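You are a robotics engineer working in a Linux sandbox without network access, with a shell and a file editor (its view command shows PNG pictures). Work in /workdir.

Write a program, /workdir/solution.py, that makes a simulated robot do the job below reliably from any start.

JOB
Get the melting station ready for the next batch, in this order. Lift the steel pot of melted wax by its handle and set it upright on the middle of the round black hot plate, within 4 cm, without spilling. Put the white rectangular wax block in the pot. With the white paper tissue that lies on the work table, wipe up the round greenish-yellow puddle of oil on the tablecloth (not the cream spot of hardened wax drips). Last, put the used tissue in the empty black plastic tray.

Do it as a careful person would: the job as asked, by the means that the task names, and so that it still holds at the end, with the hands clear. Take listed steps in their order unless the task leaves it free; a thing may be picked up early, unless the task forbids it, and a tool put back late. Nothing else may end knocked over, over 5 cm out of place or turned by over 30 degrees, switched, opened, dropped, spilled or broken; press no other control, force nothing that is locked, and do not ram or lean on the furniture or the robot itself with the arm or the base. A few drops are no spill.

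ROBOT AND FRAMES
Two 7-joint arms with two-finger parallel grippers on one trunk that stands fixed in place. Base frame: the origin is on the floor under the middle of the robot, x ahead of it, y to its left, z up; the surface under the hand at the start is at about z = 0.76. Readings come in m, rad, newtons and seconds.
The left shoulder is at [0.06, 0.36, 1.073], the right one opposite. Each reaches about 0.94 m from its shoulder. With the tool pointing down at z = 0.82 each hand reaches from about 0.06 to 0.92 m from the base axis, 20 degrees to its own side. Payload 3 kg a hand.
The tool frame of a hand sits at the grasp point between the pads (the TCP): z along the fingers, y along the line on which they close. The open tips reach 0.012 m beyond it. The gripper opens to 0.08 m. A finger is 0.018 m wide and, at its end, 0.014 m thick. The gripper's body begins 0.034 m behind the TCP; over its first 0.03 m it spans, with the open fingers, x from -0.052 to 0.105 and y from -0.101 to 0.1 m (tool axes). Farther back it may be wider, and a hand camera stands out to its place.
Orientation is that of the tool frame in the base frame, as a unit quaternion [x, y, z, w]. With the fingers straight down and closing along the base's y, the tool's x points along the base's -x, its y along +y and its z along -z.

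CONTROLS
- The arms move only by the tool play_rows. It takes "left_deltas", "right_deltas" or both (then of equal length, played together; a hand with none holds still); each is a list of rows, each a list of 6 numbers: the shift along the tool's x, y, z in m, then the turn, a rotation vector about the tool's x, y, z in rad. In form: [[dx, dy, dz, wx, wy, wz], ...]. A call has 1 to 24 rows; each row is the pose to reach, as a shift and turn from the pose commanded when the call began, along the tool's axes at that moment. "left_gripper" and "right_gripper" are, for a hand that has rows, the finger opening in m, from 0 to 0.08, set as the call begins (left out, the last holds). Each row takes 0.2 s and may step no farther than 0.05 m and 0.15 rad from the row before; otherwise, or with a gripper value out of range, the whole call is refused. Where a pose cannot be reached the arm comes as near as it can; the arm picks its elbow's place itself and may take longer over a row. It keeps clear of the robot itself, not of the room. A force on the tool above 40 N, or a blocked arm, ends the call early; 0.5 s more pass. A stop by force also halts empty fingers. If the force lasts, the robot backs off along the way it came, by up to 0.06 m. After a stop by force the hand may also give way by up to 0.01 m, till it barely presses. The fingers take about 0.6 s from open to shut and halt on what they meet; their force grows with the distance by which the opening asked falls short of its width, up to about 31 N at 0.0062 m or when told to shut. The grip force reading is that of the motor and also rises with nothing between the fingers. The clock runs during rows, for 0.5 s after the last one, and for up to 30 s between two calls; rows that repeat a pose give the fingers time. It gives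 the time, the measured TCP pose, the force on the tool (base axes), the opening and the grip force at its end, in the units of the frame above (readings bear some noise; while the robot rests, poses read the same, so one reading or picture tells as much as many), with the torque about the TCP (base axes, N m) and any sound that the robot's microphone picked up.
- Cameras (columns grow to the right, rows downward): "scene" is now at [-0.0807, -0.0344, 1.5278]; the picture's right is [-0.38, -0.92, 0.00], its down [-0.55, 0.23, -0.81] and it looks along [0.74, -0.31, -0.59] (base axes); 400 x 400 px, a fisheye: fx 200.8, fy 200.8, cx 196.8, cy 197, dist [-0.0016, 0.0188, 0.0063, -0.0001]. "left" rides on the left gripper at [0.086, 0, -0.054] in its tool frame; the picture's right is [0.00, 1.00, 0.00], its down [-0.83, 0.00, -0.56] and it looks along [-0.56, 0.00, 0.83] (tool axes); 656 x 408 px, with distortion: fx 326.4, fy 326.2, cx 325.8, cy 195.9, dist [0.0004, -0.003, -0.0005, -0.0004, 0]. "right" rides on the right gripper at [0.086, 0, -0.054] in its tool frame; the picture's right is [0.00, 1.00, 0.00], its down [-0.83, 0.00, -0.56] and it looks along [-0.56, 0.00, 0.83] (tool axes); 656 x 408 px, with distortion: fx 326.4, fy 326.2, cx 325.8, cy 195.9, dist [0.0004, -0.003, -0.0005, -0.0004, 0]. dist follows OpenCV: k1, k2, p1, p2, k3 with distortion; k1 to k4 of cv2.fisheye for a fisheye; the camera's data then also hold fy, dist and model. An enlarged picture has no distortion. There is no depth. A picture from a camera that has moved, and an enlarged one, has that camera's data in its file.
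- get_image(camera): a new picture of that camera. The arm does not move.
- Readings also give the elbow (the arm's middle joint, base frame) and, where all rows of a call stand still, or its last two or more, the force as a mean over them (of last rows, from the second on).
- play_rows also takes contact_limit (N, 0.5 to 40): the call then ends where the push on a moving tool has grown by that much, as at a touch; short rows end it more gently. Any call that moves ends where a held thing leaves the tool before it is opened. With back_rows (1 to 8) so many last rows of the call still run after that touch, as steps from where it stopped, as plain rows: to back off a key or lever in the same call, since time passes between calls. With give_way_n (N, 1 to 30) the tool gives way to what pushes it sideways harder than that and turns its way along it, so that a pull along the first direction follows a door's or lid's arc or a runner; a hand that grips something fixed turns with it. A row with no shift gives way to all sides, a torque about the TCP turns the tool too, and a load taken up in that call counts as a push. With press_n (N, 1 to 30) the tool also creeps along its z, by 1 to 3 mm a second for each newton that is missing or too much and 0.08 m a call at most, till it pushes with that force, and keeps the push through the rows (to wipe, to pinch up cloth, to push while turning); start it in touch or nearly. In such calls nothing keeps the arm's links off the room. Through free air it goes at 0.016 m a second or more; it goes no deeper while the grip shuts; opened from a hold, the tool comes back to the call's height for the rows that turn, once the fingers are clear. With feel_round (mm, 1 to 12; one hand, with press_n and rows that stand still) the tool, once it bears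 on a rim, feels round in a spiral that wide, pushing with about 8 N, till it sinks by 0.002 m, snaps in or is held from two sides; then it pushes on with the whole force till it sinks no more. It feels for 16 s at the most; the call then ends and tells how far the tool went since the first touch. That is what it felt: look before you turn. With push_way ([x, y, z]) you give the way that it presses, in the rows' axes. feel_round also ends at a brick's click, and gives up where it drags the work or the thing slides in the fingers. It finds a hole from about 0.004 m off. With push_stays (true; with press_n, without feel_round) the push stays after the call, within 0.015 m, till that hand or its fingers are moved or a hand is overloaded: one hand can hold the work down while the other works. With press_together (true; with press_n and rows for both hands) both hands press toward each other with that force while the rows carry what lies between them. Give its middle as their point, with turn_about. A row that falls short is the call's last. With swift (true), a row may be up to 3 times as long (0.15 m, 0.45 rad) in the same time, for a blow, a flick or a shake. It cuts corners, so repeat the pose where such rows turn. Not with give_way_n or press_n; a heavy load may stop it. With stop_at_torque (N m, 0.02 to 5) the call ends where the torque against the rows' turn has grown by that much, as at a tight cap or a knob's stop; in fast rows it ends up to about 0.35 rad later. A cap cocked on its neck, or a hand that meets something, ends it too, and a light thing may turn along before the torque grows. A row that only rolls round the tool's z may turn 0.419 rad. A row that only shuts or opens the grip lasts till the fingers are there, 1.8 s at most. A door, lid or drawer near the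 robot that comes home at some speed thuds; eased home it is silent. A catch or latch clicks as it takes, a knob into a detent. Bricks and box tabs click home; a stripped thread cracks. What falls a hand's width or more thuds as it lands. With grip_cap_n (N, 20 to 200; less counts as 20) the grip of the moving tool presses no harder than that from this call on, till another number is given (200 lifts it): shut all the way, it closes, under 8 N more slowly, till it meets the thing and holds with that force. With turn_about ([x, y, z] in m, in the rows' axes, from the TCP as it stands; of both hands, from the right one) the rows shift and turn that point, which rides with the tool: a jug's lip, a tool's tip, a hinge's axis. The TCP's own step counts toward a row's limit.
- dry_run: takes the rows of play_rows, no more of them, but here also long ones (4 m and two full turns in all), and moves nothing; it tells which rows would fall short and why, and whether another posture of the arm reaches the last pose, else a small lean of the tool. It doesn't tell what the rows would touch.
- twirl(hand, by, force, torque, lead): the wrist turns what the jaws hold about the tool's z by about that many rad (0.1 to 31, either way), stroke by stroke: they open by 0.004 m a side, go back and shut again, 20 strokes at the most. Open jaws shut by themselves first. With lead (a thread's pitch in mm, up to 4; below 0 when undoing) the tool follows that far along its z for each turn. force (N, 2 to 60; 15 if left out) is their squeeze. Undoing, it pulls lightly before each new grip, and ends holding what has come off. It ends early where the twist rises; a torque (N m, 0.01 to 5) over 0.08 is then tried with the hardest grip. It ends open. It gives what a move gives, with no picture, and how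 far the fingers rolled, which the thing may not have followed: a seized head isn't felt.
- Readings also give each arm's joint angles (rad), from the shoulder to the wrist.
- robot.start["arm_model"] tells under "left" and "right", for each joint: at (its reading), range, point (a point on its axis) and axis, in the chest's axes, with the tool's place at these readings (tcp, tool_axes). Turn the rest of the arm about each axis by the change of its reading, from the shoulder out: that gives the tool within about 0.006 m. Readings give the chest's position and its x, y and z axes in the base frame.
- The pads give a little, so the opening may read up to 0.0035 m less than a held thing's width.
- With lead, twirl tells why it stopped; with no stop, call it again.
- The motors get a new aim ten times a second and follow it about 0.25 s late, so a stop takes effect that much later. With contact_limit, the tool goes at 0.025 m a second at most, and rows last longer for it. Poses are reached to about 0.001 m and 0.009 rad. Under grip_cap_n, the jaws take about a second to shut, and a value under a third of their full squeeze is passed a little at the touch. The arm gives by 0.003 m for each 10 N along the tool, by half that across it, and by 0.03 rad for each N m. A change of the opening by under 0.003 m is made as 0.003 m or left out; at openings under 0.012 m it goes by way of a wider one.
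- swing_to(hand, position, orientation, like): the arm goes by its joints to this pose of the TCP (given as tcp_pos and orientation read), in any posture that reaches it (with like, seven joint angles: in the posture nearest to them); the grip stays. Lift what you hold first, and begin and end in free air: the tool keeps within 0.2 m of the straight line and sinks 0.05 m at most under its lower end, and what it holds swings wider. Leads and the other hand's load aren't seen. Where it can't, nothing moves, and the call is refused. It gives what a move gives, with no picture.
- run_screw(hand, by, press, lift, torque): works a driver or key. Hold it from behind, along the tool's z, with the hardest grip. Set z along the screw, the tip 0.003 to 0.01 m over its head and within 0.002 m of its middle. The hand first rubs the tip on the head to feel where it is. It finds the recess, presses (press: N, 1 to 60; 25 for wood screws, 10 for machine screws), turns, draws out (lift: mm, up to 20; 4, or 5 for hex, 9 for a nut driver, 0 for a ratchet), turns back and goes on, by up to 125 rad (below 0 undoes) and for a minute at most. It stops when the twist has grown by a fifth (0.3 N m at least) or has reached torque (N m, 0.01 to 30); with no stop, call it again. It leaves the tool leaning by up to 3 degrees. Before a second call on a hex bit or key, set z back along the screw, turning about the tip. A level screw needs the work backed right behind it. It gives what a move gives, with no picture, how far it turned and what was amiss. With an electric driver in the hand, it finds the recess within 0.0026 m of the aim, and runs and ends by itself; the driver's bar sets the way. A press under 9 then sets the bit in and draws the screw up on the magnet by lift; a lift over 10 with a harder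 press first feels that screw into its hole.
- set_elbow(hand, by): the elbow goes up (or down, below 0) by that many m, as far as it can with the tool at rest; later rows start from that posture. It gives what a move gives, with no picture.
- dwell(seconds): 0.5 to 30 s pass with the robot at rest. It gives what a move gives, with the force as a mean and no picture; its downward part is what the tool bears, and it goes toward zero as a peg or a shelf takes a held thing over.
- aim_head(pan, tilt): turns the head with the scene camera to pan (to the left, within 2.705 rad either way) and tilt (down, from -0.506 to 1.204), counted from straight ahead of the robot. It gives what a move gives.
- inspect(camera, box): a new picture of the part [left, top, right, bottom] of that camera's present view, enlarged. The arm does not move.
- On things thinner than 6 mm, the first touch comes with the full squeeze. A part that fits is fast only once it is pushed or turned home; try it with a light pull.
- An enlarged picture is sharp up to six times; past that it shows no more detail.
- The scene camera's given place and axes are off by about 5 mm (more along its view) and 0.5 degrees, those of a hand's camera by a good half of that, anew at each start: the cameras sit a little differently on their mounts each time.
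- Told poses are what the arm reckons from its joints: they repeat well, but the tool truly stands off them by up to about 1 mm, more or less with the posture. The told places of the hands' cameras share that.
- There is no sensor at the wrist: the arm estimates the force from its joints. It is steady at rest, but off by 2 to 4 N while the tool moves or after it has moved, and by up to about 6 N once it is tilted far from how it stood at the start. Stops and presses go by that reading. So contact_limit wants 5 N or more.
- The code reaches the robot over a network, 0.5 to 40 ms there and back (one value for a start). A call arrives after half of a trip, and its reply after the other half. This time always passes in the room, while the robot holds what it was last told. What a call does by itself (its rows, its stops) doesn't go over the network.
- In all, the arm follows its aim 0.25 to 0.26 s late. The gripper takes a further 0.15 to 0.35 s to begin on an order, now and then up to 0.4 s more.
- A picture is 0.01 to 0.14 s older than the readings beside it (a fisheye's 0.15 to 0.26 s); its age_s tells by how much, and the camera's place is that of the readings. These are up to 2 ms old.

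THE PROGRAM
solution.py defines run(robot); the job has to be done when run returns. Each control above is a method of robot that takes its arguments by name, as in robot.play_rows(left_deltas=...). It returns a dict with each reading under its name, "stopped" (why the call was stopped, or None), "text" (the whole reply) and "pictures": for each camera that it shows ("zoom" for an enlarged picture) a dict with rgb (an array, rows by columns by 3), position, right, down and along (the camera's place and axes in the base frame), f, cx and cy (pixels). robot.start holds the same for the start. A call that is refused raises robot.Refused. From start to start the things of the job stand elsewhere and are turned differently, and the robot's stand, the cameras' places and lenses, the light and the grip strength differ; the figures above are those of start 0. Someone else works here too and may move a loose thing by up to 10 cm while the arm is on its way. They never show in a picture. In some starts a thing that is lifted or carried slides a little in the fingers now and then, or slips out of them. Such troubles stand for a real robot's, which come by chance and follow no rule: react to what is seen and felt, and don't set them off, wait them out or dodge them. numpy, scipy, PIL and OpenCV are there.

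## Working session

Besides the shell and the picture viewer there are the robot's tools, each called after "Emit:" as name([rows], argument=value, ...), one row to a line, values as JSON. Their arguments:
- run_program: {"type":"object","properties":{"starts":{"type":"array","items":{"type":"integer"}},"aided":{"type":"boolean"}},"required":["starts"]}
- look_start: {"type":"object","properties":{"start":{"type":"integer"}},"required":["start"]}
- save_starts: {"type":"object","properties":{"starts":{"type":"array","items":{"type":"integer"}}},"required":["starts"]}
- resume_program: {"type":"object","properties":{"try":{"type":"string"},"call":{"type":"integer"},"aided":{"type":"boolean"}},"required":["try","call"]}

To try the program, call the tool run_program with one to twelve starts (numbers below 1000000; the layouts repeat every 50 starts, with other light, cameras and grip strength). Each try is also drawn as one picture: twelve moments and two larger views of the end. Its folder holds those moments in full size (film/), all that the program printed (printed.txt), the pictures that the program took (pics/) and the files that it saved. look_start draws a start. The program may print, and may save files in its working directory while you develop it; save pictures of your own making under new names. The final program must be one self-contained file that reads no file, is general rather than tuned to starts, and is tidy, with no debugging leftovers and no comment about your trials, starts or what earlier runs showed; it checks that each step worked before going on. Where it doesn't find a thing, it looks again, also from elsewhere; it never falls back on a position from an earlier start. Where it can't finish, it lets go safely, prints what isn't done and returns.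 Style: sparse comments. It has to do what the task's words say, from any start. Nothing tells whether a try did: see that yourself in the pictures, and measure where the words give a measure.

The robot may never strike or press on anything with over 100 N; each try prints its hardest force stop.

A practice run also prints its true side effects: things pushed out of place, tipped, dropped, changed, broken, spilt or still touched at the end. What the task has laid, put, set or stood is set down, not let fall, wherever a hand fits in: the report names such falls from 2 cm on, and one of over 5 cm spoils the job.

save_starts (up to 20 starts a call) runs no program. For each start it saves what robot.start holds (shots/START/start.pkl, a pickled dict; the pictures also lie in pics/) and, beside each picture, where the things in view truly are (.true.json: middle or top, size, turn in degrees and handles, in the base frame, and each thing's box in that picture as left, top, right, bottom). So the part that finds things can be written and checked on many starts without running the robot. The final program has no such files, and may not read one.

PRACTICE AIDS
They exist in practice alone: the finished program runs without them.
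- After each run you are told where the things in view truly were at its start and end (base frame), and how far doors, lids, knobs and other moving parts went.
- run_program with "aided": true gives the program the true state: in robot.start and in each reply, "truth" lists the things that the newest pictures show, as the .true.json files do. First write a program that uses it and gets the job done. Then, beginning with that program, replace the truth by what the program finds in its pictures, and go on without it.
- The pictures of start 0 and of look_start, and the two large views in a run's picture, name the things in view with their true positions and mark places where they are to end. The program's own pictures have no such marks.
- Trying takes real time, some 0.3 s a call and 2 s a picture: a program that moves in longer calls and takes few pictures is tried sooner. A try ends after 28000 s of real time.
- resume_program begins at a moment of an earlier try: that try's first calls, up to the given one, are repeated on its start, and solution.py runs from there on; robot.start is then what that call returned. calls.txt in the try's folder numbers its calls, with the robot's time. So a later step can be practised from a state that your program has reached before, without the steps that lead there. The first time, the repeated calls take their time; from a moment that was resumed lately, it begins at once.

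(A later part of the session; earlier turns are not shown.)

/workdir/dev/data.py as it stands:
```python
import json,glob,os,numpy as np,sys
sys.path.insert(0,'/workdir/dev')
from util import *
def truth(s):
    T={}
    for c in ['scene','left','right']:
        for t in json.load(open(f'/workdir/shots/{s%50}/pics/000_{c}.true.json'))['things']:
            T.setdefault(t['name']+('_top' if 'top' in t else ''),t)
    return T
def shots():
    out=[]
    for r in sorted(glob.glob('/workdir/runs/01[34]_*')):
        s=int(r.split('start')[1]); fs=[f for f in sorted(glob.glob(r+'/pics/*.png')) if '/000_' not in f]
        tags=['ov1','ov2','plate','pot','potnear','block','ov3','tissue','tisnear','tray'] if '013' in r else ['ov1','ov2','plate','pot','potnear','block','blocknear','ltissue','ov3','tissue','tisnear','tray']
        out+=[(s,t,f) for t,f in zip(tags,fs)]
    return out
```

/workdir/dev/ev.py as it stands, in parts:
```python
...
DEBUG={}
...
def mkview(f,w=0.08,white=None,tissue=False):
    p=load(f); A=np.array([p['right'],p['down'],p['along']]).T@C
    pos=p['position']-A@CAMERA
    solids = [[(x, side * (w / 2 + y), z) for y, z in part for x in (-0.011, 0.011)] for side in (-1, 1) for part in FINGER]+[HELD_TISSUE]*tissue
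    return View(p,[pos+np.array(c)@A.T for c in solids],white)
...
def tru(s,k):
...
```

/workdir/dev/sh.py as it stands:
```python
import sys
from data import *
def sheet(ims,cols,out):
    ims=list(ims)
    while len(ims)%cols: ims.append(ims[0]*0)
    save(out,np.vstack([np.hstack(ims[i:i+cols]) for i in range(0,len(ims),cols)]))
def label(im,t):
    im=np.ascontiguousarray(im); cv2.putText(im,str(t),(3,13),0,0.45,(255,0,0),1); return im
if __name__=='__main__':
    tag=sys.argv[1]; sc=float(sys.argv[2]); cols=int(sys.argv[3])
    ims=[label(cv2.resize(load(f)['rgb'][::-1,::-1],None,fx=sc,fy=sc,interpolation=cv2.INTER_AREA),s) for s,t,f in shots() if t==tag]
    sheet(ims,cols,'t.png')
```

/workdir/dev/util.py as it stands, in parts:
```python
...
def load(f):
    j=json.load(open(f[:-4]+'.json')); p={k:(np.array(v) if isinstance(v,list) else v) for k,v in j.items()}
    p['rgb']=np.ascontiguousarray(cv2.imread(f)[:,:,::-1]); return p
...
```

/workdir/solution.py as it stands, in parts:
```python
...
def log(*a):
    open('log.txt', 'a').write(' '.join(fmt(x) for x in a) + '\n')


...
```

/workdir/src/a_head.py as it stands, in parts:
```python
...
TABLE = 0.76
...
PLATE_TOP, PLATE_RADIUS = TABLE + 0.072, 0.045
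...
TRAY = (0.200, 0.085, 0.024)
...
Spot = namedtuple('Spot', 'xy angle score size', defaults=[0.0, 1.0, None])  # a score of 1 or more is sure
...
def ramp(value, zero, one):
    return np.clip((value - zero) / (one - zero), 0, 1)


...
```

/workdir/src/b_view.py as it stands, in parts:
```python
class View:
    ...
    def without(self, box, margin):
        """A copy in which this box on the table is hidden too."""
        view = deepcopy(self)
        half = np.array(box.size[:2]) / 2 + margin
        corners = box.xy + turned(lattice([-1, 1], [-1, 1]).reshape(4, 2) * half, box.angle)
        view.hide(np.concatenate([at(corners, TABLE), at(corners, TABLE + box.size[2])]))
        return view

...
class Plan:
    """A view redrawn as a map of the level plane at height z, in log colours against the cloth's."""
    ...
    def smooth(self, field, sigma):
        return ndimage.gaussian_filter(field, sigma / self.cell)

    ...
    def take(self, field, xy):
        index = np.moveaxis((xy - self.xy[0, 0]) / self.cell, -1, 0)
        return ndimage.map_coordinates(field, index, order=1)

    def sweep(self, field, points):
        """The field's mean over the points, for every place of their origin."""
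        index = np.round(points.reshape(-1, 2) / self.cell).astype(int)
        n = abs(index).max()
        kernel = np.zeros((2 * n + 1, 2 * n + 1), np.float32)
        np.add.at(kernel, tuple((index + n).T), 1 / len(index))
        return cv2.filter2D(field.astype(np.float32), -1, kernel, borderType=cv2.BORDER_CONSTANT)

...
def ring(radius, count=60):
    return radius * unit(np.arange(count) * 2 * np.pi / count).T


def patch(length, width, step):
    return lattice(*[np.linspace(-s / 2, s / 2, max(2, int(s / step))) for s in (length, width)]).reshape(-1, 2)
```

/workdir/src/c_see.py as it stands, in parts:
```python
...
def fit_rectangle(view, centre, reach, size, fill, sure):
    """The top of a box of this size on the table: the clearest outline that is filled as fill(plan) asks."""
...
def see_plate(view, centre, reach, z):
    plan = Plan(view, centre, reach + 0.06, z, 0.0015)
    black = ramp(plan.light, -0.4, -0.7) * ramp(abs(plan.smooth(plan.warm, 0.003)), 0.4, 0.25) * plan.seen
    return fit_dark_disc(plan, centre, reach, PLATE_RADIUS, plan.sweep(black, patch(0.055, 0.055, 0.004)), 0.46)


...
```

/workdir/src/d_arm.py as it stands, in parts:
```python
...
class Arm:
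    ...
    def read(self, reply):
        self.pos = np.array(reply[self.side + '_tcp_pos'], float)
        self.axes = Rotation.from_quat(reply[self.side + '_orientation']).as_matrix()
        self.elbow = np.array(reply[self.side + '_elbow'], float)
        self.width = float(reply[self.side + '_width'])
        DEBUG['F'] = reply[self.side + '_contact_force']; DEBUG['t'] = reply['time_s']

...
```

```bash
cd /workdir; cut -c1-160 runs/030_start171/log.txt | head -30; echo; grep -n "SETBACK\|ended\|None" runs/030_start165/log.txt | cut -c1-170; echo; for s in 166 167 169 172; do echo $s; grep -h "SETBACK" runs/030_start$s/log.txt | cut -c1-200; done; ls runs/030_start171/pics | grep png | tr '\n' ' '; cat dev/pv.py
```

```text
wide left hot plate ((0.8842 0.1628) 0. 0.9516) {t=9.9 disc=0.9516}
close left hot plate ((0.8818 0.1639) 0. 0.8293) {disc=0.8293}
wide left hot plate None {t=14.4 disc=0.7305}
wide left hot plate None {t=16.3 disc=0.5705}
wide left hot plate None {t=18.3 disc=0.5345}
wide left hot plate None {t=21.2 disc=0.5305}
wide left hot plate ((0.8836 0.1618) 0. 0.89) {t=23.8 disc=0.89}
close left hot plate ((0.8817 0.1643) 0. 0.8229) {disc=0.8229}
wide right hot plate None {t=30.6 disc=0.6408}
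  elbow right (-0.0341 -0.459 1.3699)
wide right hot plate None {t=34.4 disc=0.6304}
wide right hot plate None {t=38. disc=0.5158}
wide right hot plate None {t=41.1 disc=0.6733}
wide right hot plate None {t=42.9 disc=0.653}
wide right hot plate None {t=46.7 disc=0.6728}
Traceback (most recent call last):
  File "solution.py", line 983, in run
    job.carry_out(steps[0][1])
    ~~~~~~~~~~~~~^^^^^^^^^^^^^
  File "solution.py", line 960, in carry_out
    return step()
  File "solution.py", line 719, in pot_onto_plate
    self.find(arm, THE_PLATE)
    ~~~~~~~~~^^^^^^^^^^^^^^^^
  File "solution.py", line 687, in find
    raise Unfinished(f'the {thing.name} was not found')
<run_path>.Unfinished: the hot plate was not found


13:wide left wax block None {t=51.9 w0.036=0.2856 w0.018=0.5286}
21:  ended left 77.4 (0.8696 0.26 0.9251) (0.8699 0.2597 0.868) stopped in row 4 (left hand): the force on the tool changed by as much as was asked; the commanded pose no
23:SETBACK the wax block does not go into the pot
24:  ended left 97.2 (0.4506 -0.0265 0.7842) (0.449 -0.0244 0.777) stopped in row 4 (left hand): the force on the tool changed by as much as was asked; the commanded pose
31:  ended left 119.8 (0.4507 -0.0247 0.9105) (0.4513 -0.0255 0.95) stopped in row 4 (left hand): the held thing left the tool; the commanded pose is now the measured one
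32:SETBACK the wax block slipped out
39:  ended left 147. (0.5904 0.0695 0.9527) (0.8105 0.2182 0.9573) stopped in row 10 (left hand): the held thing left the tool; the commanded pose is now the measured one
40:SETBACK the wax block slipped out
44:close left wax block None {w0.036=0.7086 w0.018=0.3419}
62:  ended right 215.8 (0.7319 -0.0585 0.7754) (0.7329 -0.0603 0.768) stopped in row 9 (right hand): the force on the tool changed by as much as was asked; the commanded 

166
SETBACK the pot slipped out
167
SETBACK the wax block slipped out
SETBACK the right arm did not get there (stopped in row 18 (right hand): the force on the tool passed its limit at 40 N (the readings are from after the stop); the commanded pose is now the measured o
169
172
SETBACK the fingers missed the wax block
000_left.png 000_right.png 000_scene.png 004_left.png 006_left.png 008_left.png 011_left.png 013_left.png 015_left.png 018_left.png 020_left.png 024_right.png 027_right.png 030_right.png 032_right.png 034_right.png 037_right.png import sys; sys.path.insert(0,'/workdir/dev')
from sh import *
fs=sys.argv[3:]; sc=float(sys.argv[1]); cols=int(sys.argv[2])
ims=[]
for f in fs:
    r,n=f.split(':'); g=glob.glob(f'/workdir/runs/{r}*/pics/{int(n):03d}_*.png')[0]
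    ims.append(label(cv2.resize(load(g)['rgb'][::-1,::-1],None,fx=sc,fy=sc,interpolation=cv2.INTER_AREA),f))
sheet(ims,cols,'/workdir/dev/t.png')
```

```bash
cd /workdir/dev; python pv.py 1 2 030_start171:4 030_start171:6 030_start170:4 030_start170:6; cut -c1-200 ../runs/030_start165/log.txt | sed -n 12,56p
```

```text
close left pot on the hot plate ((0.8826 0.2584) 0. 2.4027) {wax=0.8382 disc=2.4027}
wide left wax block None {t=51.9 w0.036=0.2856 w0.018=0.5286}
wide left wax block ((0.4496 -0.024) 2.7955 1.5966) {t=56.4 w0.036=1.5966}
close left wax block ((0.449 -0.0244) 2.785 1.5644) {w0.036=1.5644}
  elbow left (0.2259 0.3399 1.3539)
hover wax block ((0.4501 -0.0248) 2.782 1.2342) {w0.036=1.2342}
take wax block 0.0355 69.2
lay (0.8707 0.2596 0.866) -3.2416 0.08
hover pot on the hot plate ((0.8851 0.2643) 0. 1.5441) {wax=0.796 disc=1.5441}
  ended left 77.4 (0.8696 0.26 0.9251) (0.8699 0.2597 0.868) stopped in row 4 (left hand): the force on the tool changed by as much as was asked; the commanded pose now lies on the row's line ()
laid (0.8696 0.26 0.9251) 0.0351 (2.6 -1.3 -0.9)
SETBACK the wax block does not go into the pot
  ended left 97.2 (0.4506 -0.0265 0.7842) (0.449 -0.0244 0.777) stopped in row 4 (left hand): the force on the tool changed by as much as was asked; the commanded pose now lies on the row's line ()
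close left pot on the hot plate ((0.8825 0.2584) 0. 2.4239) {wax=0.8305 disc=2.4239}
block in pot False {wax=0.8305 disc=2.4239 pale=0}
close left wax block ((0.4513 -0.0255) 2.7955 1.6179) {w0.036=1.6179}
hover wax block ((0.4524 -0.0302) 2.782 1.0592) {w0.036=1.0592}
take wax block 0.0355 118.5
lay (0.8706 0.2596 0.866) -3.2416 0.08
  ended left 119.8 (0.4507 -0.0247 0.9105) (0.4513 -0.0255 0.95) stopped in row 4 (left hand): the held thing left the tool; the commanded pose is now the measured one ()
SETBACK the wax block slipped out
close left pot on the hot plate ((0.8835 0.2574) 0. 2.417) {wax=0.8355 disc=2.417}
block in pot False {wax=0.8355 disc=2.417 pale=0}
close left wax block ((0.4503 -0.0245) 2.7775 1.5629) {w0.036=1.5629}
hover wax block ((0.4515 -0.0294) 2.773 1.055) {w0.036=1.055}
take wax block 0.0355 143.1
lay (0.8716 0.2586 0.866) -3.2416 0.1
  ended left 147. (0.5904 0.0695 0.9527) (0.8105 0.2182 0.9573) stopped in row 10 (left hand): the held thing left the tool; the commanded pose is now the measured one ()
SETBACK the wax block slipped out
  elbow left (0.3061 0.4331 1.2749)
close left pot on the hot plate ((0.8826 0.2575) 0. 2.4194) {wax=0.8349 disc=2.4194}
block in pot False {wax=0.8349 disc=2.4194 pale=0}
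close left wax block None {w0.036=0.7086 w0.018=0.3419}
wide left wax block ((0.5682 0.0562) 1.9726 1.4086) {t=162.4 w0.036=1.4086}
close left wax block ((0.5679 0.0555) 1.9651 1.6071) {w0.036=1.6071}
hover wax block ((0.5676 0.0511) 1.9651 1.5228) {w0.036=1.5228}
take wax block 0.0355 176.7
lay (0.8707 0.2587 0.866) -3.2416 0.08
hover pot on the hot plate ((0.8851 0.2642) 0. 1.7715) {wax=0.796 disc=1.7715}
laid (0.8706 0.2582 0.8683) 0.0355 (2.5 -1. -1.1)
close left pot on the hot plate ((0.8822 0.2621) 0. 2.1683) {wax=0.6371 disc=2.1683}
block in pot True {wax=0.6371 disc=2.1683 pale=1731}
wide right oil puddle ((0.5541 -0.0445) 0. 1.9756) {t=196.6 p=((20.18 2.3616 1.9756 -0.2622 0.4887))}
close right oil puddle ((0.5531 -0.0454) 0. 1.9641) {p=((20.47 2.2836 1.9641 -0.2944 0.561))}
oil 2225 ((2225 0.5534 -0.0454 0.1063 0.0562)) 0
```

View /workdir/dev/t.png

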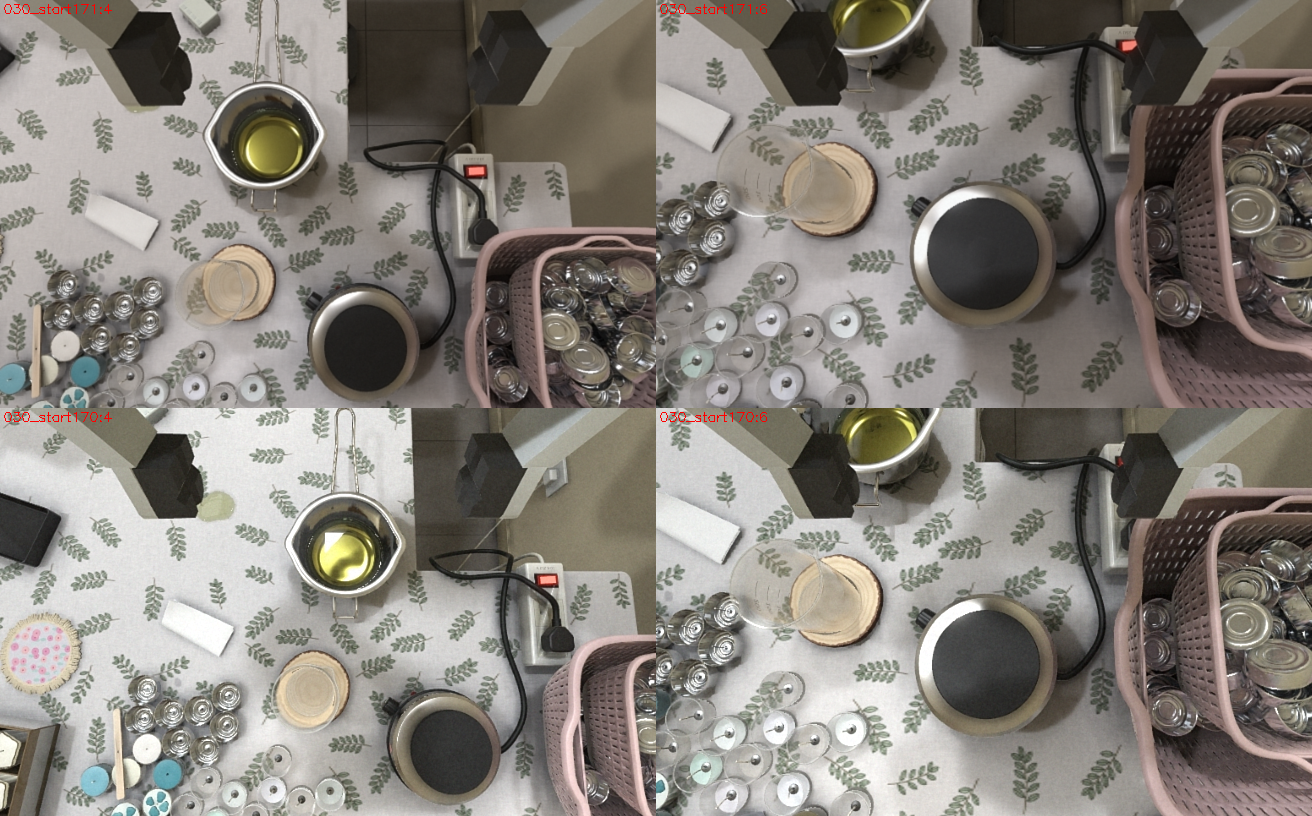

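```bash
cd /workdir; python - <<'E'
import glob,re,collections
import numpy as np
d=collections.defaultdict(list)
for f in sorted(glob.glob('runs/0[23]*/log.txt')):
    r=f.split('/')[1]
    if int(r[:3])<23: continue
    for l in open(f):
        m=re.match(r'(close|hover|watch) ?(left |right )?(.*?) ?\(\([^)]*\) [-0-9.e]+ ([0-9.]+)\)',l)
        if m: d[(m[1],m[3])].append((float(m[4]),r[2:3]+r[-3:]))
        m=re.match(r'(close|hover|watch) ?(left |right )?(.*?) ?None',l)
        if m: d[(m[1],m[3])].append((0,r[2:3]+r[-3:]))
for k,v in sorted(d.items()):
    v.sort(); print(k,len(v),'median %.2f'%v[len(v)//2][0],' '.join('%.2f:%s'%x for x in v[:12]))
E
ls dev | tr '\n' ' '; cat dev/sh.py; ls shots | wc -l
```

```text
('close', 'hot plate') 48 median 1.36 0.82:0171 0.83:0171 1.10:6161 1.11:0174 1.13:9161 1.23:0165 1.23:0170 1.26:0172 1.26:3124 1.26:6154 1.26:5128 1.26:5128
('close', 'oil puddle') 40 median 1.95 1.91:6150 1.91:0169 1.91:6154 1.92:6161 1.92:9161 1.92:9164 1.92:9163 1.93:3121 1.93:5125 1.93:6159 1.93:0170 1.93:6156
('close', 'pot') 46 median 1.73 1.05:5125 1.08:5126 1.13:5125 1.15:3124 1.20:0175 1.34:6156 1.34:5127 1.38:6154 1.44:3123 1.45:6155 1.50:5129 1.51:3123
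('close', 'pot on the hot plate') 94 median 2.35 1.72:6161 1.75:5128 1.75:9161 1.76:0173 1.80:9153 1.85:6153 1.87:6150 1.89:9164 1.89:0168 1.91:6159 1.91:6157 1.93:6154
('close', 'tissue') 121 median 1.27 0.00:3120 0.00:3120 0.00:3120 0.00:3120 0.00:3120 0.00:3120 0.00:3121 0.00:3121 0.00:3121 0.00:3124 0.00:3124 0.00:3124
('close', 'tray') 96 median 1.63 0.00:5129 0.92:6159 1.10:6161 1.11:6157 1.26:6159 1.27:9161 1.28:5129 1.28:4121 1.29:6159 1.30:6155 1.30:6161 1.32:0175
('close', 'wax block') 69 median 1.53 0.00:0165 0.00:0167 0.00:3121 0.00:3122 0.00:5126 0.00:5127 1.06:3122 1.15:3122 1.17:3122 1.19:3122 1.27:6159 1.28:5127
('hover', 'pot') 46 median 2.32 1.75:0173 1.92:0175 1.95:5125 1.95:5125 2.08:6158 2.10:5126 2.14:6158 2.15:6152 2.16:3123 2.17:6150 2.19:9158 2.20:6157
('hover', 'pot on the hot plate') 37 median 1.85 1.04:3121 1.05:0174 1.17:5126 1.20:6151 1.25:0175 1.27:0167 1.30:0170 1.36:0176 1.54:0165 1.67:3120 1.67:0172 1.69:9161
('hover', 'tissue') 58 median 1.29 0.00:3121 0.00:3121 0.00:3121 0.00:3121 0.00:3121 0.88:0174 0.98:3121 1.06:6154 1.06:9164 1.08:0176 1.08:9153 1.12:6159
('hover', 'tray') 45 median 1.68 1.43:6155 1.50:6154 1.52:6159 1.54:9153 1.59:0165 1.60:6153 1.62:4120 1.62:9163 1.62:6158 1.63:0170 1.63:6158 1.63:6157
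('hover', 'wax block') 57 median 1.23 0.00:0169 0.87:3122 0.88:3122 0.91:3121 0.93:3122 0.93:3122 0.95:5126 0.99:0176 1.02:5126 1.03:9164 1.05:0165 1.06:0165
('watch', '') 46 median 0.91 0.00:0176 0.00:6157 0.78:5127 0.79:6157 0.79:5125 0.81:0173 0.81:3123 0.81:6159 0.81:3123 0.81:5125 0.81:3121 0.81:5128
base.py build.py crop.py data.py e1.py e2.py e3.py e4.py e5.py e6.py e7.py e8.py e9.py ed.py ev.py fin.py kin.py lg.sh m0.png m1.png mont.py pud.py pv.py rc.py res.py sh.py sheet.py st.py summ.py t.png t1.png t2.png tile.py tr2.py tr3.py util.py vol.py wd.py wd2.py wd3.py wd4.py wd5.py wd6.py wv.py x1.py x2.py x3.py x4.py x5.py x6.py x7.py import sys
from data import *
def sheet(ims,cols,out):
    ims=list(ims)
    while len(ims)%cols: ims.append(ims[0]*0)
    save(out,np.vstack([np.hstack(ims[i:i+cols]) for i in range(0,len(ims),cols)]))
def label(im,t):
    im=np.ascontiguousarray(im); cv2.putText(im,str(t),(3,13),0,0.45,(255,0,0),1); return im
if __name__=='__main__':
    tag=sys.argv[1]; sc=float(sys.argv[2]); cols=int(sys.argv[3])
    ims=[label(cv2.resize(load(f)['rgb'][::-1,::-1],None,fx=sc,fy=sc,interpolation=cv2.INTER_AREA),s) for s,t,f in shots() if t==tag]
    sheet(ims,cols,'t.png')
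30
```

```bash
cd /workdir/dev; cat data.py ev.py; ls ../shots/* | head -12; ls ../runs/030_start171/pics | head -8; ls ../runs/030_start171; head -c 600 ../runs/030_start171/pics/004_left.json; ls ../runs | cut -c1-3 | sort | uniq -c | tr '\n' ' '; nproc
```

```text
import json,glob,os,numpy as np,sys
sys.path.insert(0,'/workdir/dev')
from util import *
def truth(s):
    T={}
    for c in ['scene','left','right']:
        for t in json.load(open(f'/workdir/shots/{s%50}/pics/000_{c}.true.json'))['things']:
            T.setdefault(t['name']+('_top' if 'top' in t else ''),t)
    return T
def shots():
    out=[]
    for r in sorted(glob.glob('/workdir/runs/01[34]_*')):
        s=int(r.split('start')[1]); fs=[f for f in sorted(glob.glob(r+'/pics/*.png')) if '/000_' not in f]
        tags=['ov1','ov2','plate','pot','potnear','block','ov3','tissue','tisnear','tray'] if '013' in r else ['ov1','ov2','plate','pot','potnear','block','blocknear','ltissue','ov3','tissue','tisnear','tray']
        out+=[(s,t,f) for t,f in zip(tags,fs)]
    return out
import sys,time
from sh import *
DEBUG={}
def log(*a): pass
for f in ('a_head','b_view','c_see'): exec(open(f'/workdir/src/{f}.py').read())
C=np.array([[0,1,0],[-0.829,0,-0.56],[-0.56,0,0.829]])
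def mkview(f,w=0.08,white=None,tissue=False):
    p=load(f); A=np.array([p['right'],p['down'],p['along']]).T@C
    pos=p['position']-A@CAMERA
    solids = [[(x, side * (w / 2 + y), z) for y, z in part for x in (-0.011, 0.011)] for side in (-1, 1) for part in FINGER]+[HELD_TISSUE]*tissue
    return View(p,[pos+np.array(c)@A.T for c in solids],white)
def P(r,n): return glob.glob(f'/workdir/runs/{r}*/pics/{int(n):03d}_*.png')[0]
def tru(s,k):
    T=truth(s)
    if k=='pot':
        t=T['melting pot']; a=np.radians(t['yaw']+90); return np.array(t['centre'][:2])+0.05*unit(a),a,2*np.pi
    if k=='plate': return np.array(T['hot plate_top']['top'][:2]),0,np.pi
    if k=='block': return np.array(T['wax block']['centre'][:2]),np.radians(T['wax block']['yaw']),np.pi
    if k=='tissue': return np.array(T['paper tissue']['centre'][:2]),np.radians(63.4),np.pi
    if k=='tray': return np.array(T['black plastic tray']['centre'][:2]),np.radians(T['black plastic tray']['yaw']),np.pi
    if k=='puddle': return np.array(T['paper tissue']['centre'][:2])+[-0.181,0.014],0,np.pi
../shots/0:
pics
start.pkl

../shots/1:
pics
start.pkl

../shots/10:
pics
start.pkl

000_left.json
000_left.png
000_right.json
000_right.png
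000_scene.json
000_scene.png
004_left.json
004_left.png
calls.txt
film
film.png
log.txt
pics
printed.txt
solution.py
{"position": [0.7792, 0.1202, 1.221], "right": [0.0, -1.0, -0.0043], "down": [-0.9917, -0.0006, 0.1287], "along": [-0.1287, 0.0043, -0.9917], "f": 326.4, "cx": 325.8, "cy": 195.9, "fy": 326.2, "dist": [0.0004, -0.003, -0.0005, -0.0004, 0], "model": "radial", "age_s": 0.039}      1 003       1 004       1 005       1 006       1 007       1 008       1 009       1 010       1 011       1 012       4 013      10 014       2 015       2 016       1 017       3 018      10 019       1 020       3 021       5 022       5 023       3 024       5 025      12 026       1 027       1 028       6 029      12 030 2
```

```bash
cd /workdir/dev; cat > pl.py <<'E'
from ev import *
import re
rows=[]
for r in sorted(glob.glob('/workdir/runs/0[23]*')):
    if not os.path.isdir(r) or int(os.path.basename(r)[:3])<22: continue
    s=int(r.split('start')[1]); fs=[f for f in sorted(glob.glob(r+'/pics/*.png')) if '/000_' not in f]
    if len(fs)<3: continue
    xy=tru(s,'plate')[0]; w=mkview(fs[0]); v=mkview(fs[1],white=w.white)
    sp=see_plate(v,xy,0.12,PLATE_TOP)
    plan=Plan(v,sp.xy if sp else xy,0.08,PLATE_TOP,0.0015); d=np.linalg.norm(plan.xy-(sp.xy if sp else xy),axis=-1)
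    ins=d<0.036
    rg=plan.take(plan.light,(sp.xy if sp else xy)+ring(0.051))-plan.take(plan.light,(sp.xy if sp else xy)+ring(0.04))
    rows.append((DEBUG['disc'],os.path.basename(r),np.percentile(plan.light[ins],[5,50,95]).round(2),np.percentile(plan.warm[ins],[5,50,95]).round(2),np.percentile(rg,[0,10,50]).round(2)))
rows.sort(key=lambda r:r[0])
for r in rows[:10]+rows[-3:]: print('%.2f'%r[0],*r[1:])
print(np.array([r[2] for r in rows]).min(0),np.array([r[2] for r in rows]).max(0),np.array([r[3] for r in rows]).min(0),np.array([r[3] for r in rows]).max(0),np.array([r[4] for r in rows]).min(0))
E
python pl.py
```

```text
0.00 024_start120 [-0.92 -0.92 -0.92] [0.04 0.04 0.04] [-0. -0.  0.]
0.00 024_start121 [-0.79 -0.79 -0.79] [0.02 0.02 0.02] [-0. -0.  0.]
0.00 024_start122 [-0.93 -0.93 -0.93] [0.02 0.02 0.02] [0. 0. 0.]
0.00 027_start157 [0.17 0.17 0.17] [0.02 0.02 0.02] [-0. -0.  0.]
0.83 030_start171 [-1.61 -1.26 -1.06] [-0.07 -0.05  0.01] [0.2  0.29 0.74]
1.10 030_start174 [-1.63 -1.28 -1.13] [-0.03 -0.01  0.03] [0.37 0.53 0.84]
1.10 026_start161 [-1.59 -1.23 -1.04] [-0.02  0.    0.04] [0.47 0.58 0.86]
1.14 029_start161 [-1.58 -1.23 -1.04] [-0.02  0.    0.03] [0.48 0.58 0.84]
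1.24 030_start172 [-1.74 -1.36 -1.15] [-0.05 -0.03  0.03] [0.56 0.6  0.9 ]
1.25 025_start128 [-1.45 -1.07 -0.86] [-0.02  0.01  0.05] [0.49 0.55 0.87]
1.44 026_start150 [-1.67 -1.27 -1.04] [-0.03 -0.01  0.05] [0.5  0.62 0.93]
1.47 022_start105 [-1.58 -1.23 -1.03] [-0.01  0.01  0.05] [0.46 0.66 0.89]
1.49 026_start159 [-1.51 -1.14 -0.92] [-0.11 -0.08  0.01] [0.56 0.68 0.88]
[-1.77 -1.38 -1.19] [0.17 0.17 0.17] [-0.11 -0.09 -0.02] [0.04 0.04 0.06] [-0. -0.  0.]
```

```bash
cd /workdir/dev; cat > pl2.py <<'E'
from ev import *
import pickle
def fields(view,centre,reach):
    plan = Plan(view, centre, reach + 0.06, PLATE_TOP, 0.0015)
    black = ramp(plan.light, -0.4, -0.7) * ramp(abs(plan.smooth(plan.warm, 0.003)), 0.4, 0.25) * plan.seen
    fill=plan.sweep(black, patch(0.055, 0.055, 0.004))
    out={}
    outward=ring(1.0)
    sh=lambda f,v: ndimage.shift(f,-np.round(v/plan.cell),order=0)
    for name,sig,c in (('old',0.0012,0.08),('soft',0.0018,0.025),('soft2',0.0015,0.04)):
        slope = plan.slope(plan.light, sig); slope /= abs(slope) + c
        out[name]=fill*sum(sh(slope.real*x+slope.imag*y,np.array([x,y])*PLATE_RADIUS) for x,y in outward)/60
    return plan,out
res=[]
runs=[r for r in sorted(glob.glob('/workdir/runs/0[23]*_start*')) if int(os.path.basename(r)[:3]) in (22,23,25,26,29,30)]
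for r in runs:
    s=int(r.split('start')[1]); fs=[f for f in sorted(glob.glob(r+'/pics/*.png')) if '/000_' not in f]
    xy=tru(s,'plate')[0]; w=mkview(fs[0])
    first_right=next(f for f in fs if 'right' in f)
    sel=[('wide',fs[0]),('close',fs[1]),('side',first_right)] if s!=171 else [('wide',fs[0]),('close',fs[1])]+[('other',f) for f in fs[2:]]
    if s%4==0: sel+=[('other',f) for f in fs[8::3]]
    for tag,f in sel:
        v=mkview(f,white=w.white if 'left' in f else None)
        a=v.axes[2]; c=(v.eye+a*(PLATE_TOP-v.eye[2])/a[2])[:2]
        plan,out=fields(v,c if tag in('wide','other') else xy,0.3 if tag in ('wide','other') else 0.15)
        d=np.linalg.norm(plan.xy-xy,axis=-1)
        res.append((tag,os.path.basename(r)+'/'+os.path.basename(f),{k:(o[d<0.02].max() if (d<0.02).any() else 0,o[d>0.05].max()) for k,o in out.items()}))
pickle.dump(res,open('pl2.pkl','wb'))
for k in res[0][2]:
    print(k)
    for tag in ('wide','close','side'):
        t=sorted((r[2][k][0],r[1][9:12]) for r in res if r[0]==tag); print('  ',tag,' '.join('%.2f:%s'%x for x in t[:6]),'med %.2f'%t[len(t)//2][0])
    t=sorted(((r[2][k][1],r[1]) for r in res),reverse=True); print('   false',' '.join('%.2f:%s'%x for x in t[:5]))
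E
time python pl2.py
```

```text
old
   wide 0.44:171 0.45:174 0.47:161 0.47:161 0.49:170 0.50:175 med 0.60
   close 0.38:171 0.51:174 0.51:161 0.52:161 0.57:172 0.57:128 med 0.63
   side 0.36:157 0.36:176 0.36:127 0.36:125 0.37:123 0.37:159 med 0.42
   false 0.39:030_start176/071_right.png 0.37:026_start156/047_left.png 0.36:025_start126/004_left.png 0.36:022_start108/126_right.png 0.36:026_start152/045_left.png
soft
   wide 0.73:174 0.74:161 0.75:170 0.75:161 0.76:175 0.76:171 med 0.81
   close 0.66:171 0.77:174 0.77:161 0.78:161 0.79:170 0.80:175 med 0.82
   side 0.51:176 0.52:150 0.52:157 0.54:125 0.54:121 0.55:151 med 0.65
   false 0.56:025_start128/071_left.png 0.55:023_start124/030_right.png 0.53:026_start152/030_right.png 0.52:029_start164/030_right.png 0.51:026_start160/029_right.png
soft2
   wide 0.62:174 0.64:171 0.64:161 0.65:161 0.65:170 0.66:175 med 0.74
   close 0.52:171 0.68:174 0.68:161 0.69:161 0.72:172 0.72:170 med 0.75
   side 0.44:176 0.45:157 0.46:125 0.47:150 0.47:151 0.47:121 med 0.55
   false 0.47:023_start124/030_right.png 0.47:025_start128/071_left.png 0.46:030_start176/071_right.png 0.46:026_start156/047_left.png 0.45:026_start152/045_left.png
real	1m33.601s
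user	1m32.490s
sys	0m1.368s
```

```bash
cd /workdir/dev; python pv.py 0.7 3 025_start128:71 023_start124:30 026_start152:30 030_start176:71 026_start156:47 025_start126:4
```

```text
(no output)
```

View /workdir/dev/t.png

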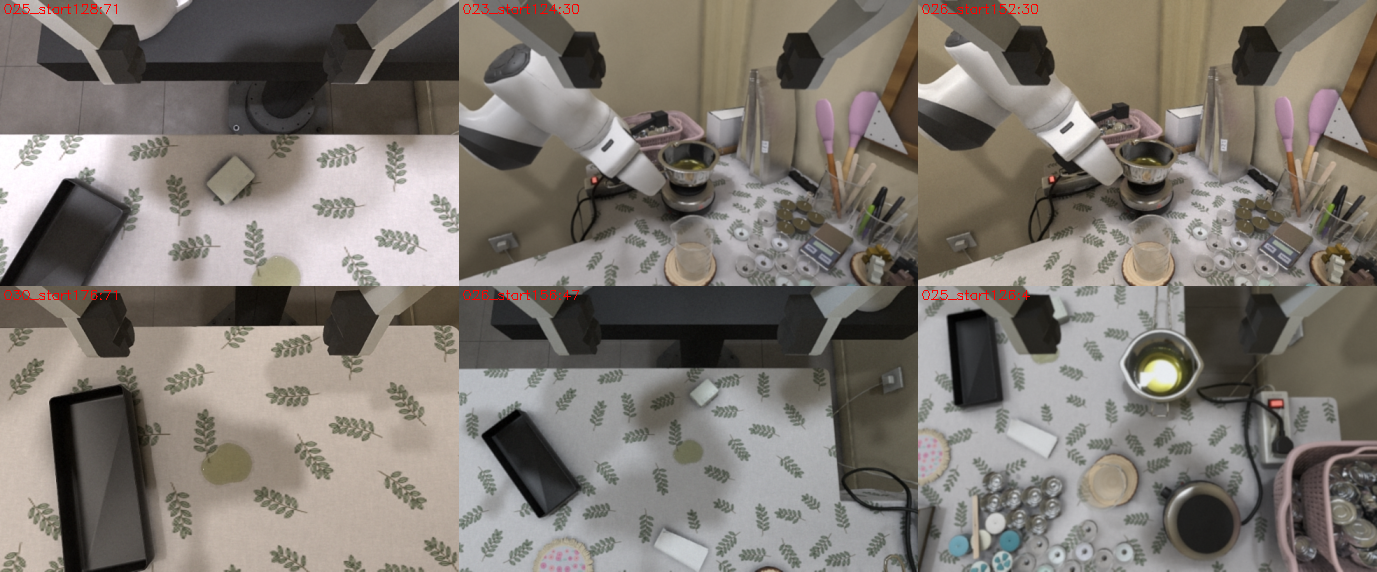

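```bash
cd /workdir/dev; python - <<'E'
s=open('pl2.py').read()
a=s.index("    for name,sig,c in"); b=s.index("    return plan,out")
s=s[:a]+'''    steps=np.array([plan.sweep(plan.light, 1.12*arc) - plan.sweep(plan.light, 0.88*arc) for arc in ring(PLATE_RADIUS).reshape(6, -1, 2)])
    enc=ramp(steps.min(0),0.0,0.15)
    slope = plan.slope(plan.light, 0.0012); slope /= abs(slope) + 0.025
    m=fill*sum(sh(slope.real*x+slope.imag*y,np.array([x,y])*PLATE_RADIUS) for x,y in outward)/60
    out['soft']=m; out['softenc']=m*enc; out['minstep']=fill*steps.min(0)
'''+s[b:]
open('pl2.py','w').write(s)
E
python pl2.py
```

```text
soft
   wide 0.68:174 0.70:171 0.71:161 0.71:170 0.72:161 0.74:175 med 0.82
   close 0.55:171 0.74:161 0.74:174 0.76:161 0.79:172 0.79:165 med 0.83
   side 0.48:176 0.50:125 0.50:157 0.51:150 0.51:151 0.51:121 med 0.63
   false 0.55:023_start124/030_right.png 0.54:025_start128/071_left.png 0.53:026_start152/030_right.png 0.51:026_start160/029_right.png 0.51:029_start164/030_right.png
softenc
   wide 0.68:174 0.70:171 0.71:161 0.71:170 0.72:161 0.74:175 med 0.82
   close 0.55:171 0.74:161 0.74:174 0.76:161 0.79:172 0.79:165 med 0.83
   side 0.37:150 0.40:121 0.41:157 0.42:176 0.45:127 0.45:128 med 0.63
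   false 0.55:023_start124/030_right.png 0.54:025_start128/071_left.png 0.52:026_start152/030_right.png 0.51:026_start160/029_right.png 0.49:029_start164/030_right.png
minstep
   wide 0.41:106 0.58:169 0.60:170 0.60:102 0.60:161 0.62:161 med 0.69
   close 0.62:171 0.63:161 0.63:161 0.64:124 0.64:102 0.64:155 med 0.69
   side 0.20:150 0.21:127 0.23:123 0.23:176 0.24:173 0.24:157 med 0.34
   false 0.53:026_start152/045_left.png 0.51:022_start108/078_right.png 0.46:022_start108/138_right.png 0.39:030_start168/029_right.png 0.35:030_start172/030_right.png
```

```bash
cd /workdir; python - <<'E'
import glob,re,collections
d=collections.defaultdict(list)
for f in sorted(glob.glob('runs/0[23]*/log.txt')):
    r=f.split('/')[1]
    if int(r[:3])<22: continue
    done=set()
    for l in open(f):
        m=re.match(r'(close|hover|wide) (left |right )?(.*?) (?:\(\([^)]*\) [-0-9.e]+ ([0-9.]+)\)|None)',l)
        if m and m[4] and (m[1],m[3]) not in done:
            done.add((m[1],m[3])); d[(m[1],m[3])].append((float(m[4]),r[2:3]+r[-3:]))
for k,v in sorted(d.items()):
    if k[0]=='hover': continue
    v.sort(); print(k,len(v),'median %.2f'%v[len(v)//2][0],' '.join('%.2f:%s'%x for x in v[:7]))
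E
grep -h "tray" runs/026_start159/log.txt runs/026_start161/log.txt | cut -c1-130; grep -h "^stayed" runs/02[3569]*/log.txt runs/030*/log.txt | sort -k2 -n | head -3;  grep -h "^tray there" runs/02[569]*/log.txt runs/030*/log.txt | cut -c1-60 | sort | head -5; grep -h "tissue in tray" runs/02[569]*/log.txt runs/030*/log.txt | sed -E 's/.*(True|False).*wad=([0-9]+).*/\2 \1/' | sort -n | head -8 | tr '\n' ';'; grep -h "block in pot" runs/02[569]*/log.txt runs/030*/log.txt | sed -E 's/.*(True|False).*pale=([0-9]+).*/\2 \1/' | sort -n | uniq -c | head -6 | tr '\n' ';'; grep -h "in hand.*None" runs/02[3569]*/log.txt runs/030*/log.txt | wc -l
```

```text
('close', 'hot plate') 45 median 1.36 0.83:0171 1.10:6161 1.11:0174 1.13:9161 1.23:0165 1.23:0170 1.26:0172
('close', 'oil puddle') 45 median 1.94 1.90:2109 1.91:6150 1.91:0169 1.91:6154 1.92:6161 1.92:9161 1.92:9164
('close', 'pot') 44 median 1.69 1.08:5126 1.13:5125 1.15:3124 1.20:0175 1.21:2102 1.34:6156 1.34:5127
('close', 'pot on the hot plate') 44 median 2.40 2.20:0174 2.21:6161 2.29:9161 2.29:0168 2.30:0170 2.34:3122 2.34:6156
('close', 'tissue') 45 median 1.39 1.27:0169 1.30:6156 1.30:2108 1.31:0172 1.31:4122 1.32:3124 1.33:5128
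('close', 'tray') 45 median 1.70 1.26:6159 1.30:6161 1.35:6157 1.37:2109 1.40:9161 1.53:6158 1.55:6155
('close', 'wax block') 44 median 1.56 1.37:0168 1.42:2108 1.44:5126 1.45:5125 1.46:6150 1.47:6152 1.48:6159
('wide', 'hot plate') 45 median 1.31 0.95:0171 0.99:0174 0.99:6161 1.03:9161 1.06:0170 1.11:0165 1.12:0175
('wide', 'oil puddle') 45 median 1.96 1.86:9153 1.88:9161 1.89:6161 1.90:6159 1.90:6156 1.91:6154 1.93:6153
('wide', 'pot') 44 median 1.54 0.78:0175 0.78:6154 0.78:6156 0.78:6158 0.78:6161 0.78:9158 0.78:9161
('wide', 'tissue') 45 median 1.55 0.95:9162 1.50:9161 1.50:6161 1.50:3121 1.50:0174 1.51:3124 1.51:4121
('wide', 'tray') 45 median 1.49 0.84:9163 0.85:5128 0.89:4121 0.91:3121 0.98:3123 1.06:0173 1.14:2109
('wide', 'wax block') 44 median 1.45 1.12:0168 1.22:9153 1.25:9161 1.25:0167 1.25:5127 1.27:6152 1.31:2102
wide right tray ((0.3979 -0.2889) 0.8232 1.1725) {t=117.9 w0.085=1.1725}
close right tray ((0.3994 -0.292) 0.8184 1.2617) {w0.085=1.2617}
hover tray ((0.399 -0.2938) 0.8184 1.5231) {w0.085=1.5231}
tray there (1.5272 1.3933 2.3483)
tray (0.392 -0.2853 0.7834)
close right tray ((0.3994 -0.2921) 0.8154 0.923) {w0.085=0.923}
wide right tray ((0.4047 -0.2814) 0.8277 1.1425) {t=218.2 w0.085=1.1425}
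close right tray ((0.3986 -0.2921) 0.8184 1.2905) {w0.085=1.2905}
tissue in tray True {w0.085=1.2905 wad=507}
wide right tray ((0.3807 -0.3035) 0.1595 1.6272) {t=94.4 w0.085=1.6272}
close right tray ((0.3808 -0.3043) 0.1595 1.3046) {w0.085=1.3046}
hover tray ((0.3833 -0.3074) 0.167 1.6663) {w0.085=1.6663}
tray there (1.5121 0.758 2.4295)
tray (0.3785 -0.2926 0.7822)
close right tray ((0.3803 -0.3039) 0.1595 1.1044) {w0.085=1.1044}
tissue in tray True {w0.085=1.1044 wad=399}
stayed 0.8714
stayed 0.8867
stayed 0.9125
tray there (0.9566 2.8857 2.8402)
tray there (1.0181 2.741 2.5455)
tray there (1.0258 2.6832 2.4999)
tray there (1.1576 2.3324 1.9932)
tray there (1.2195 2.6983 2.6075)
0 False;28 False;28 False;349 True;380 True;399 True;427 True;430 True;     13 0 False;      1 1647 True;      1 1657 True;      1 1662 True;      1 1685 True;      1 1689 True;0
```

```bash
cd /workdir; grep -H "^close left pot (\|^wide left pot (" runs/02[23569]*/log.txt runs/030*/log.txt | sed -E 's/runs\/([0-9]+)_start([0-9]+)\/log.txt:(close|wide) left pot \(\([^)]*\) [-0-9.]+ ([0-9.]+)\).*second=([-0-9.]+).*/\3 \4 \5 \2/' > /tmp/p.txt; grep close /tmp/p.txt | sort -k2 -n | head -8;  echo; sort -k3 -n -r /tmp/p.txt | head -6; grep -H "^close right tray (" runs/02[23569]*/log.txt runs/030*/log.txt | sed -E 's/runs\/([0-9]+)_start([0-9]+)\/log.txt:.* ([0-9.]+)\) \{.*/\3 \1_\2/' | sort -n | head -8 | tr '\n' ';'; cd dev; python pv.py 0.75 3 025_start126:10 030_start175:10 030_start175:12 026_start159:$(ls ../runs/026_start159/pics | grep right.png | tail -3 | head -1 | cut -c1-3) 026_start161:$(ls ../runs/026_start161/pics | grep right.png | tail -1 | cut -c1-3) 026_start157:$(ls ../runs/026_start157/pics | grep right.png | tail -1 | cut -c1-3) || (ls ../runs/025_start126/pics ../runs/030_start175/pics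 | grep png | head -40 | tr '\n' ' ')
```

```text
close 1.0465 0.5236 125
close 1.0767 0.7228 126
close 1.1252 0.4414 125
close 1.1523 0.4921 124
close 1.2034 0.6126 175
close 1.2132 0.5518 102
close 1.3366 0.536 156
close 1.3429 0.6165 127

wide 1.3771 1.1099 157
wide 1.4045 1.0122 128
wide 2.2211 0.8406 176
wide 1.1153 0.8258 108
wide 1.4553 0.7973 102
wide 1.062 0.7805 106
0.923 026_159;1.0341 022_109;1.1044 026_161;1.1076 026_157;1.2617 026_159;1.2676 029_161;1.2905 026_159;1.297 026_155;000_left.png 000_right.png 000_scene.png 004_left.png 006_left.png 008_left.png 011_left.png 014_left.png 018_right.png 019_left.png 028_left.png 030_right.png 039_left.png 041_left.png 045_left.png 047_left.png 051_left.png 054_left.png 072_left.png 075_left.png 077_left.png 080_left.png 085_left.png 093_left.png 100_left.png 105_right.png 107_right.png 109_right.png 112_right.png 114_right.png 116_right.png 120_right.png 137_right.png 139_right.png 143_right.png 162_right.png 174_right.png 180_right.png 183_right.png 185_right.png Traceback (most recent call last):
  File "/workdir/dev/pv.py", line 6, in <module>
    r,n=f.split(':'); g=glob.glob(f'/workdir/runs/{r}*/pics/{int(n):03d}_*.png')[0]
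                        ~~~~~~~~~~~~~~~~~~~~~~~~~~~~~~~~~~~~~~~~~~~~~~~~~~~~~~~~^^^
IndexError: list index out of range
```

```bash
cd /workdir/dev; ls ../runs/030_start175/pics | grep png | head -9 | tr '\n' ' '; python pv.py 0.9 2 025_start126:11 025_start125:11 026_start159:$(ls ../runs/026_start159/pics | grep right.png | tail -3 | head -1 | cut -c1-3) 026_start161:$(ls ../runs/026_start161/pics | grep right.png | tail -1 | cut -c1-3)
```

```text
000_left.png 000_right.png 000_scene.png 004_left.png 006_left.png 008_left.png 011_left.png 014_left.png 018_right.png 
```

View /workdir/dev/t.png

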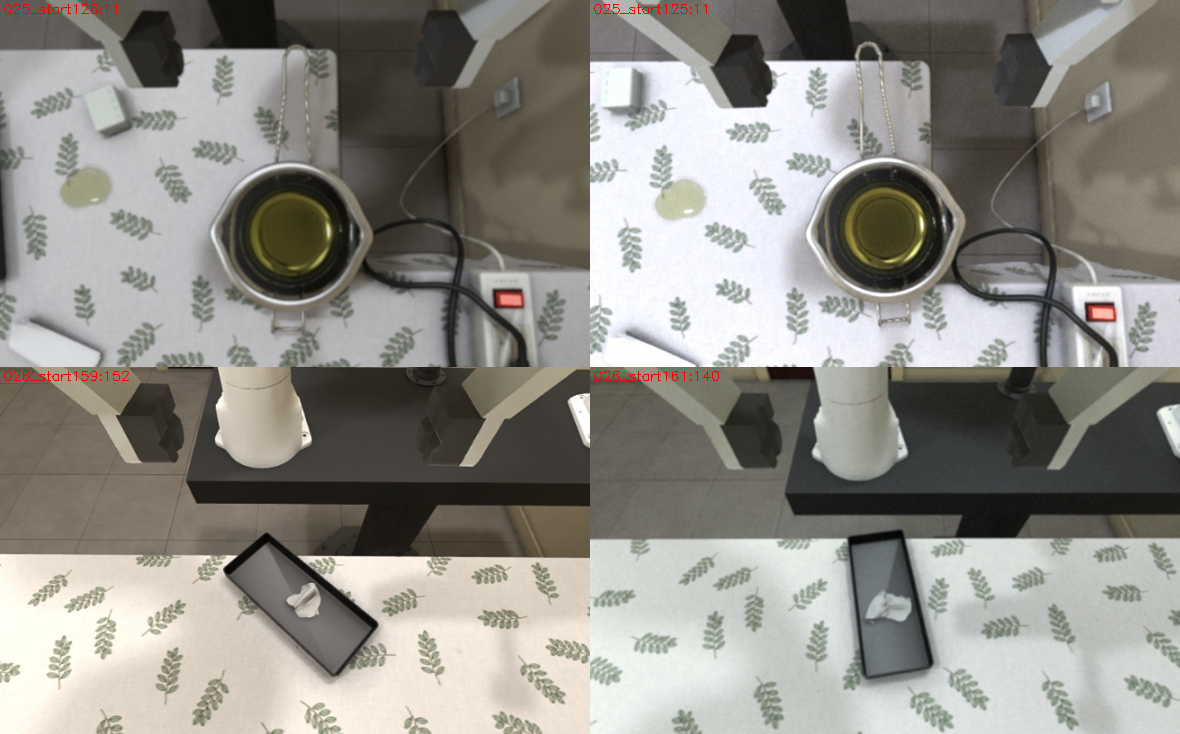

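```bash
cd /workdir/dev; cat > tr4.py <<'E'
from ev import *
res=[]
runs=[r for r in sorted(glob.glob('/workdir/runs/0[23]*_start*')) if int(os.path.basename(r)[:3]) in (26,29,30)]
for r in runs:
    s=int(r.split('start')[1]); fs=[f for f in sorted(glob.glob(r+'/pics/*right.png')) if '/000_' not in f]
    if s==171 or (s==158 and '026' in r): continue
    xy=tru(s,'tray')[0]
    # the wide view before the puddle's close view gives the white
    wides=[f for f in fs if abs(load(f)['position'][2]-1.22)<0.01]
    white=mkview(wides[-1]).white
    v=mkview(fs[-1],white=white); o=[]
    for z,one in ((-0.45,-0.8),(-0.3,-0.6),(-0.25,-0.5)):
        fill=lambda plan: ramp(plan.light,z,one)
        fit_rectangle(v,xy,0.12,TRAY,fill,0.5); t=DEBUG['w0.085']
        w=mkview(wides[0]); hid=w.without(Spot(xy,tru(s,'tray')[1],1,TRAY),0.02); a=w.axes[2]; c=(w.eye+a*(TABLE-w.eye[2])/a[2])[:2]
        fit_rectangle(hid,c,0.35,TRAY,fill,0.5); o+=[t,DEBUG['w0.085']]
    res.append(o+[s])
res=np.array(res); np.set_printoptions(precision=2,suppress=True,linewidth=150)
print(res[res[:,0].argsort()][:6]); print(res.min(0),res.max(0))
E
time python tr4.py
```

```text
[[  1.11   0.15   1.45   0.2    1.47   0.22 161.  ]
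 [  1.11   0.15   1.35   0.22   1.4    0.26 157.  ]
 [  1.27   0.14   1.51   0.19   1.55   0.22 161.  ]
 [  1.28   0.57   1.46   0.57   1.48   0.57 159.  ]
 [  1.3    0.55   1.41   0.56   1.43   0.56 155.  ]
 [  1.31   0.45   1.54   0.45   1.56   0.45 175.  ]]
[  1.11   0.14   1.35   0.18   1.4    0.21 150.  ] [  1.68   0.57   1.73   0.57   1.76   0.57 176.  ]
real	2m17.385s
user	2m16.053s
sys	0m1.348s
```

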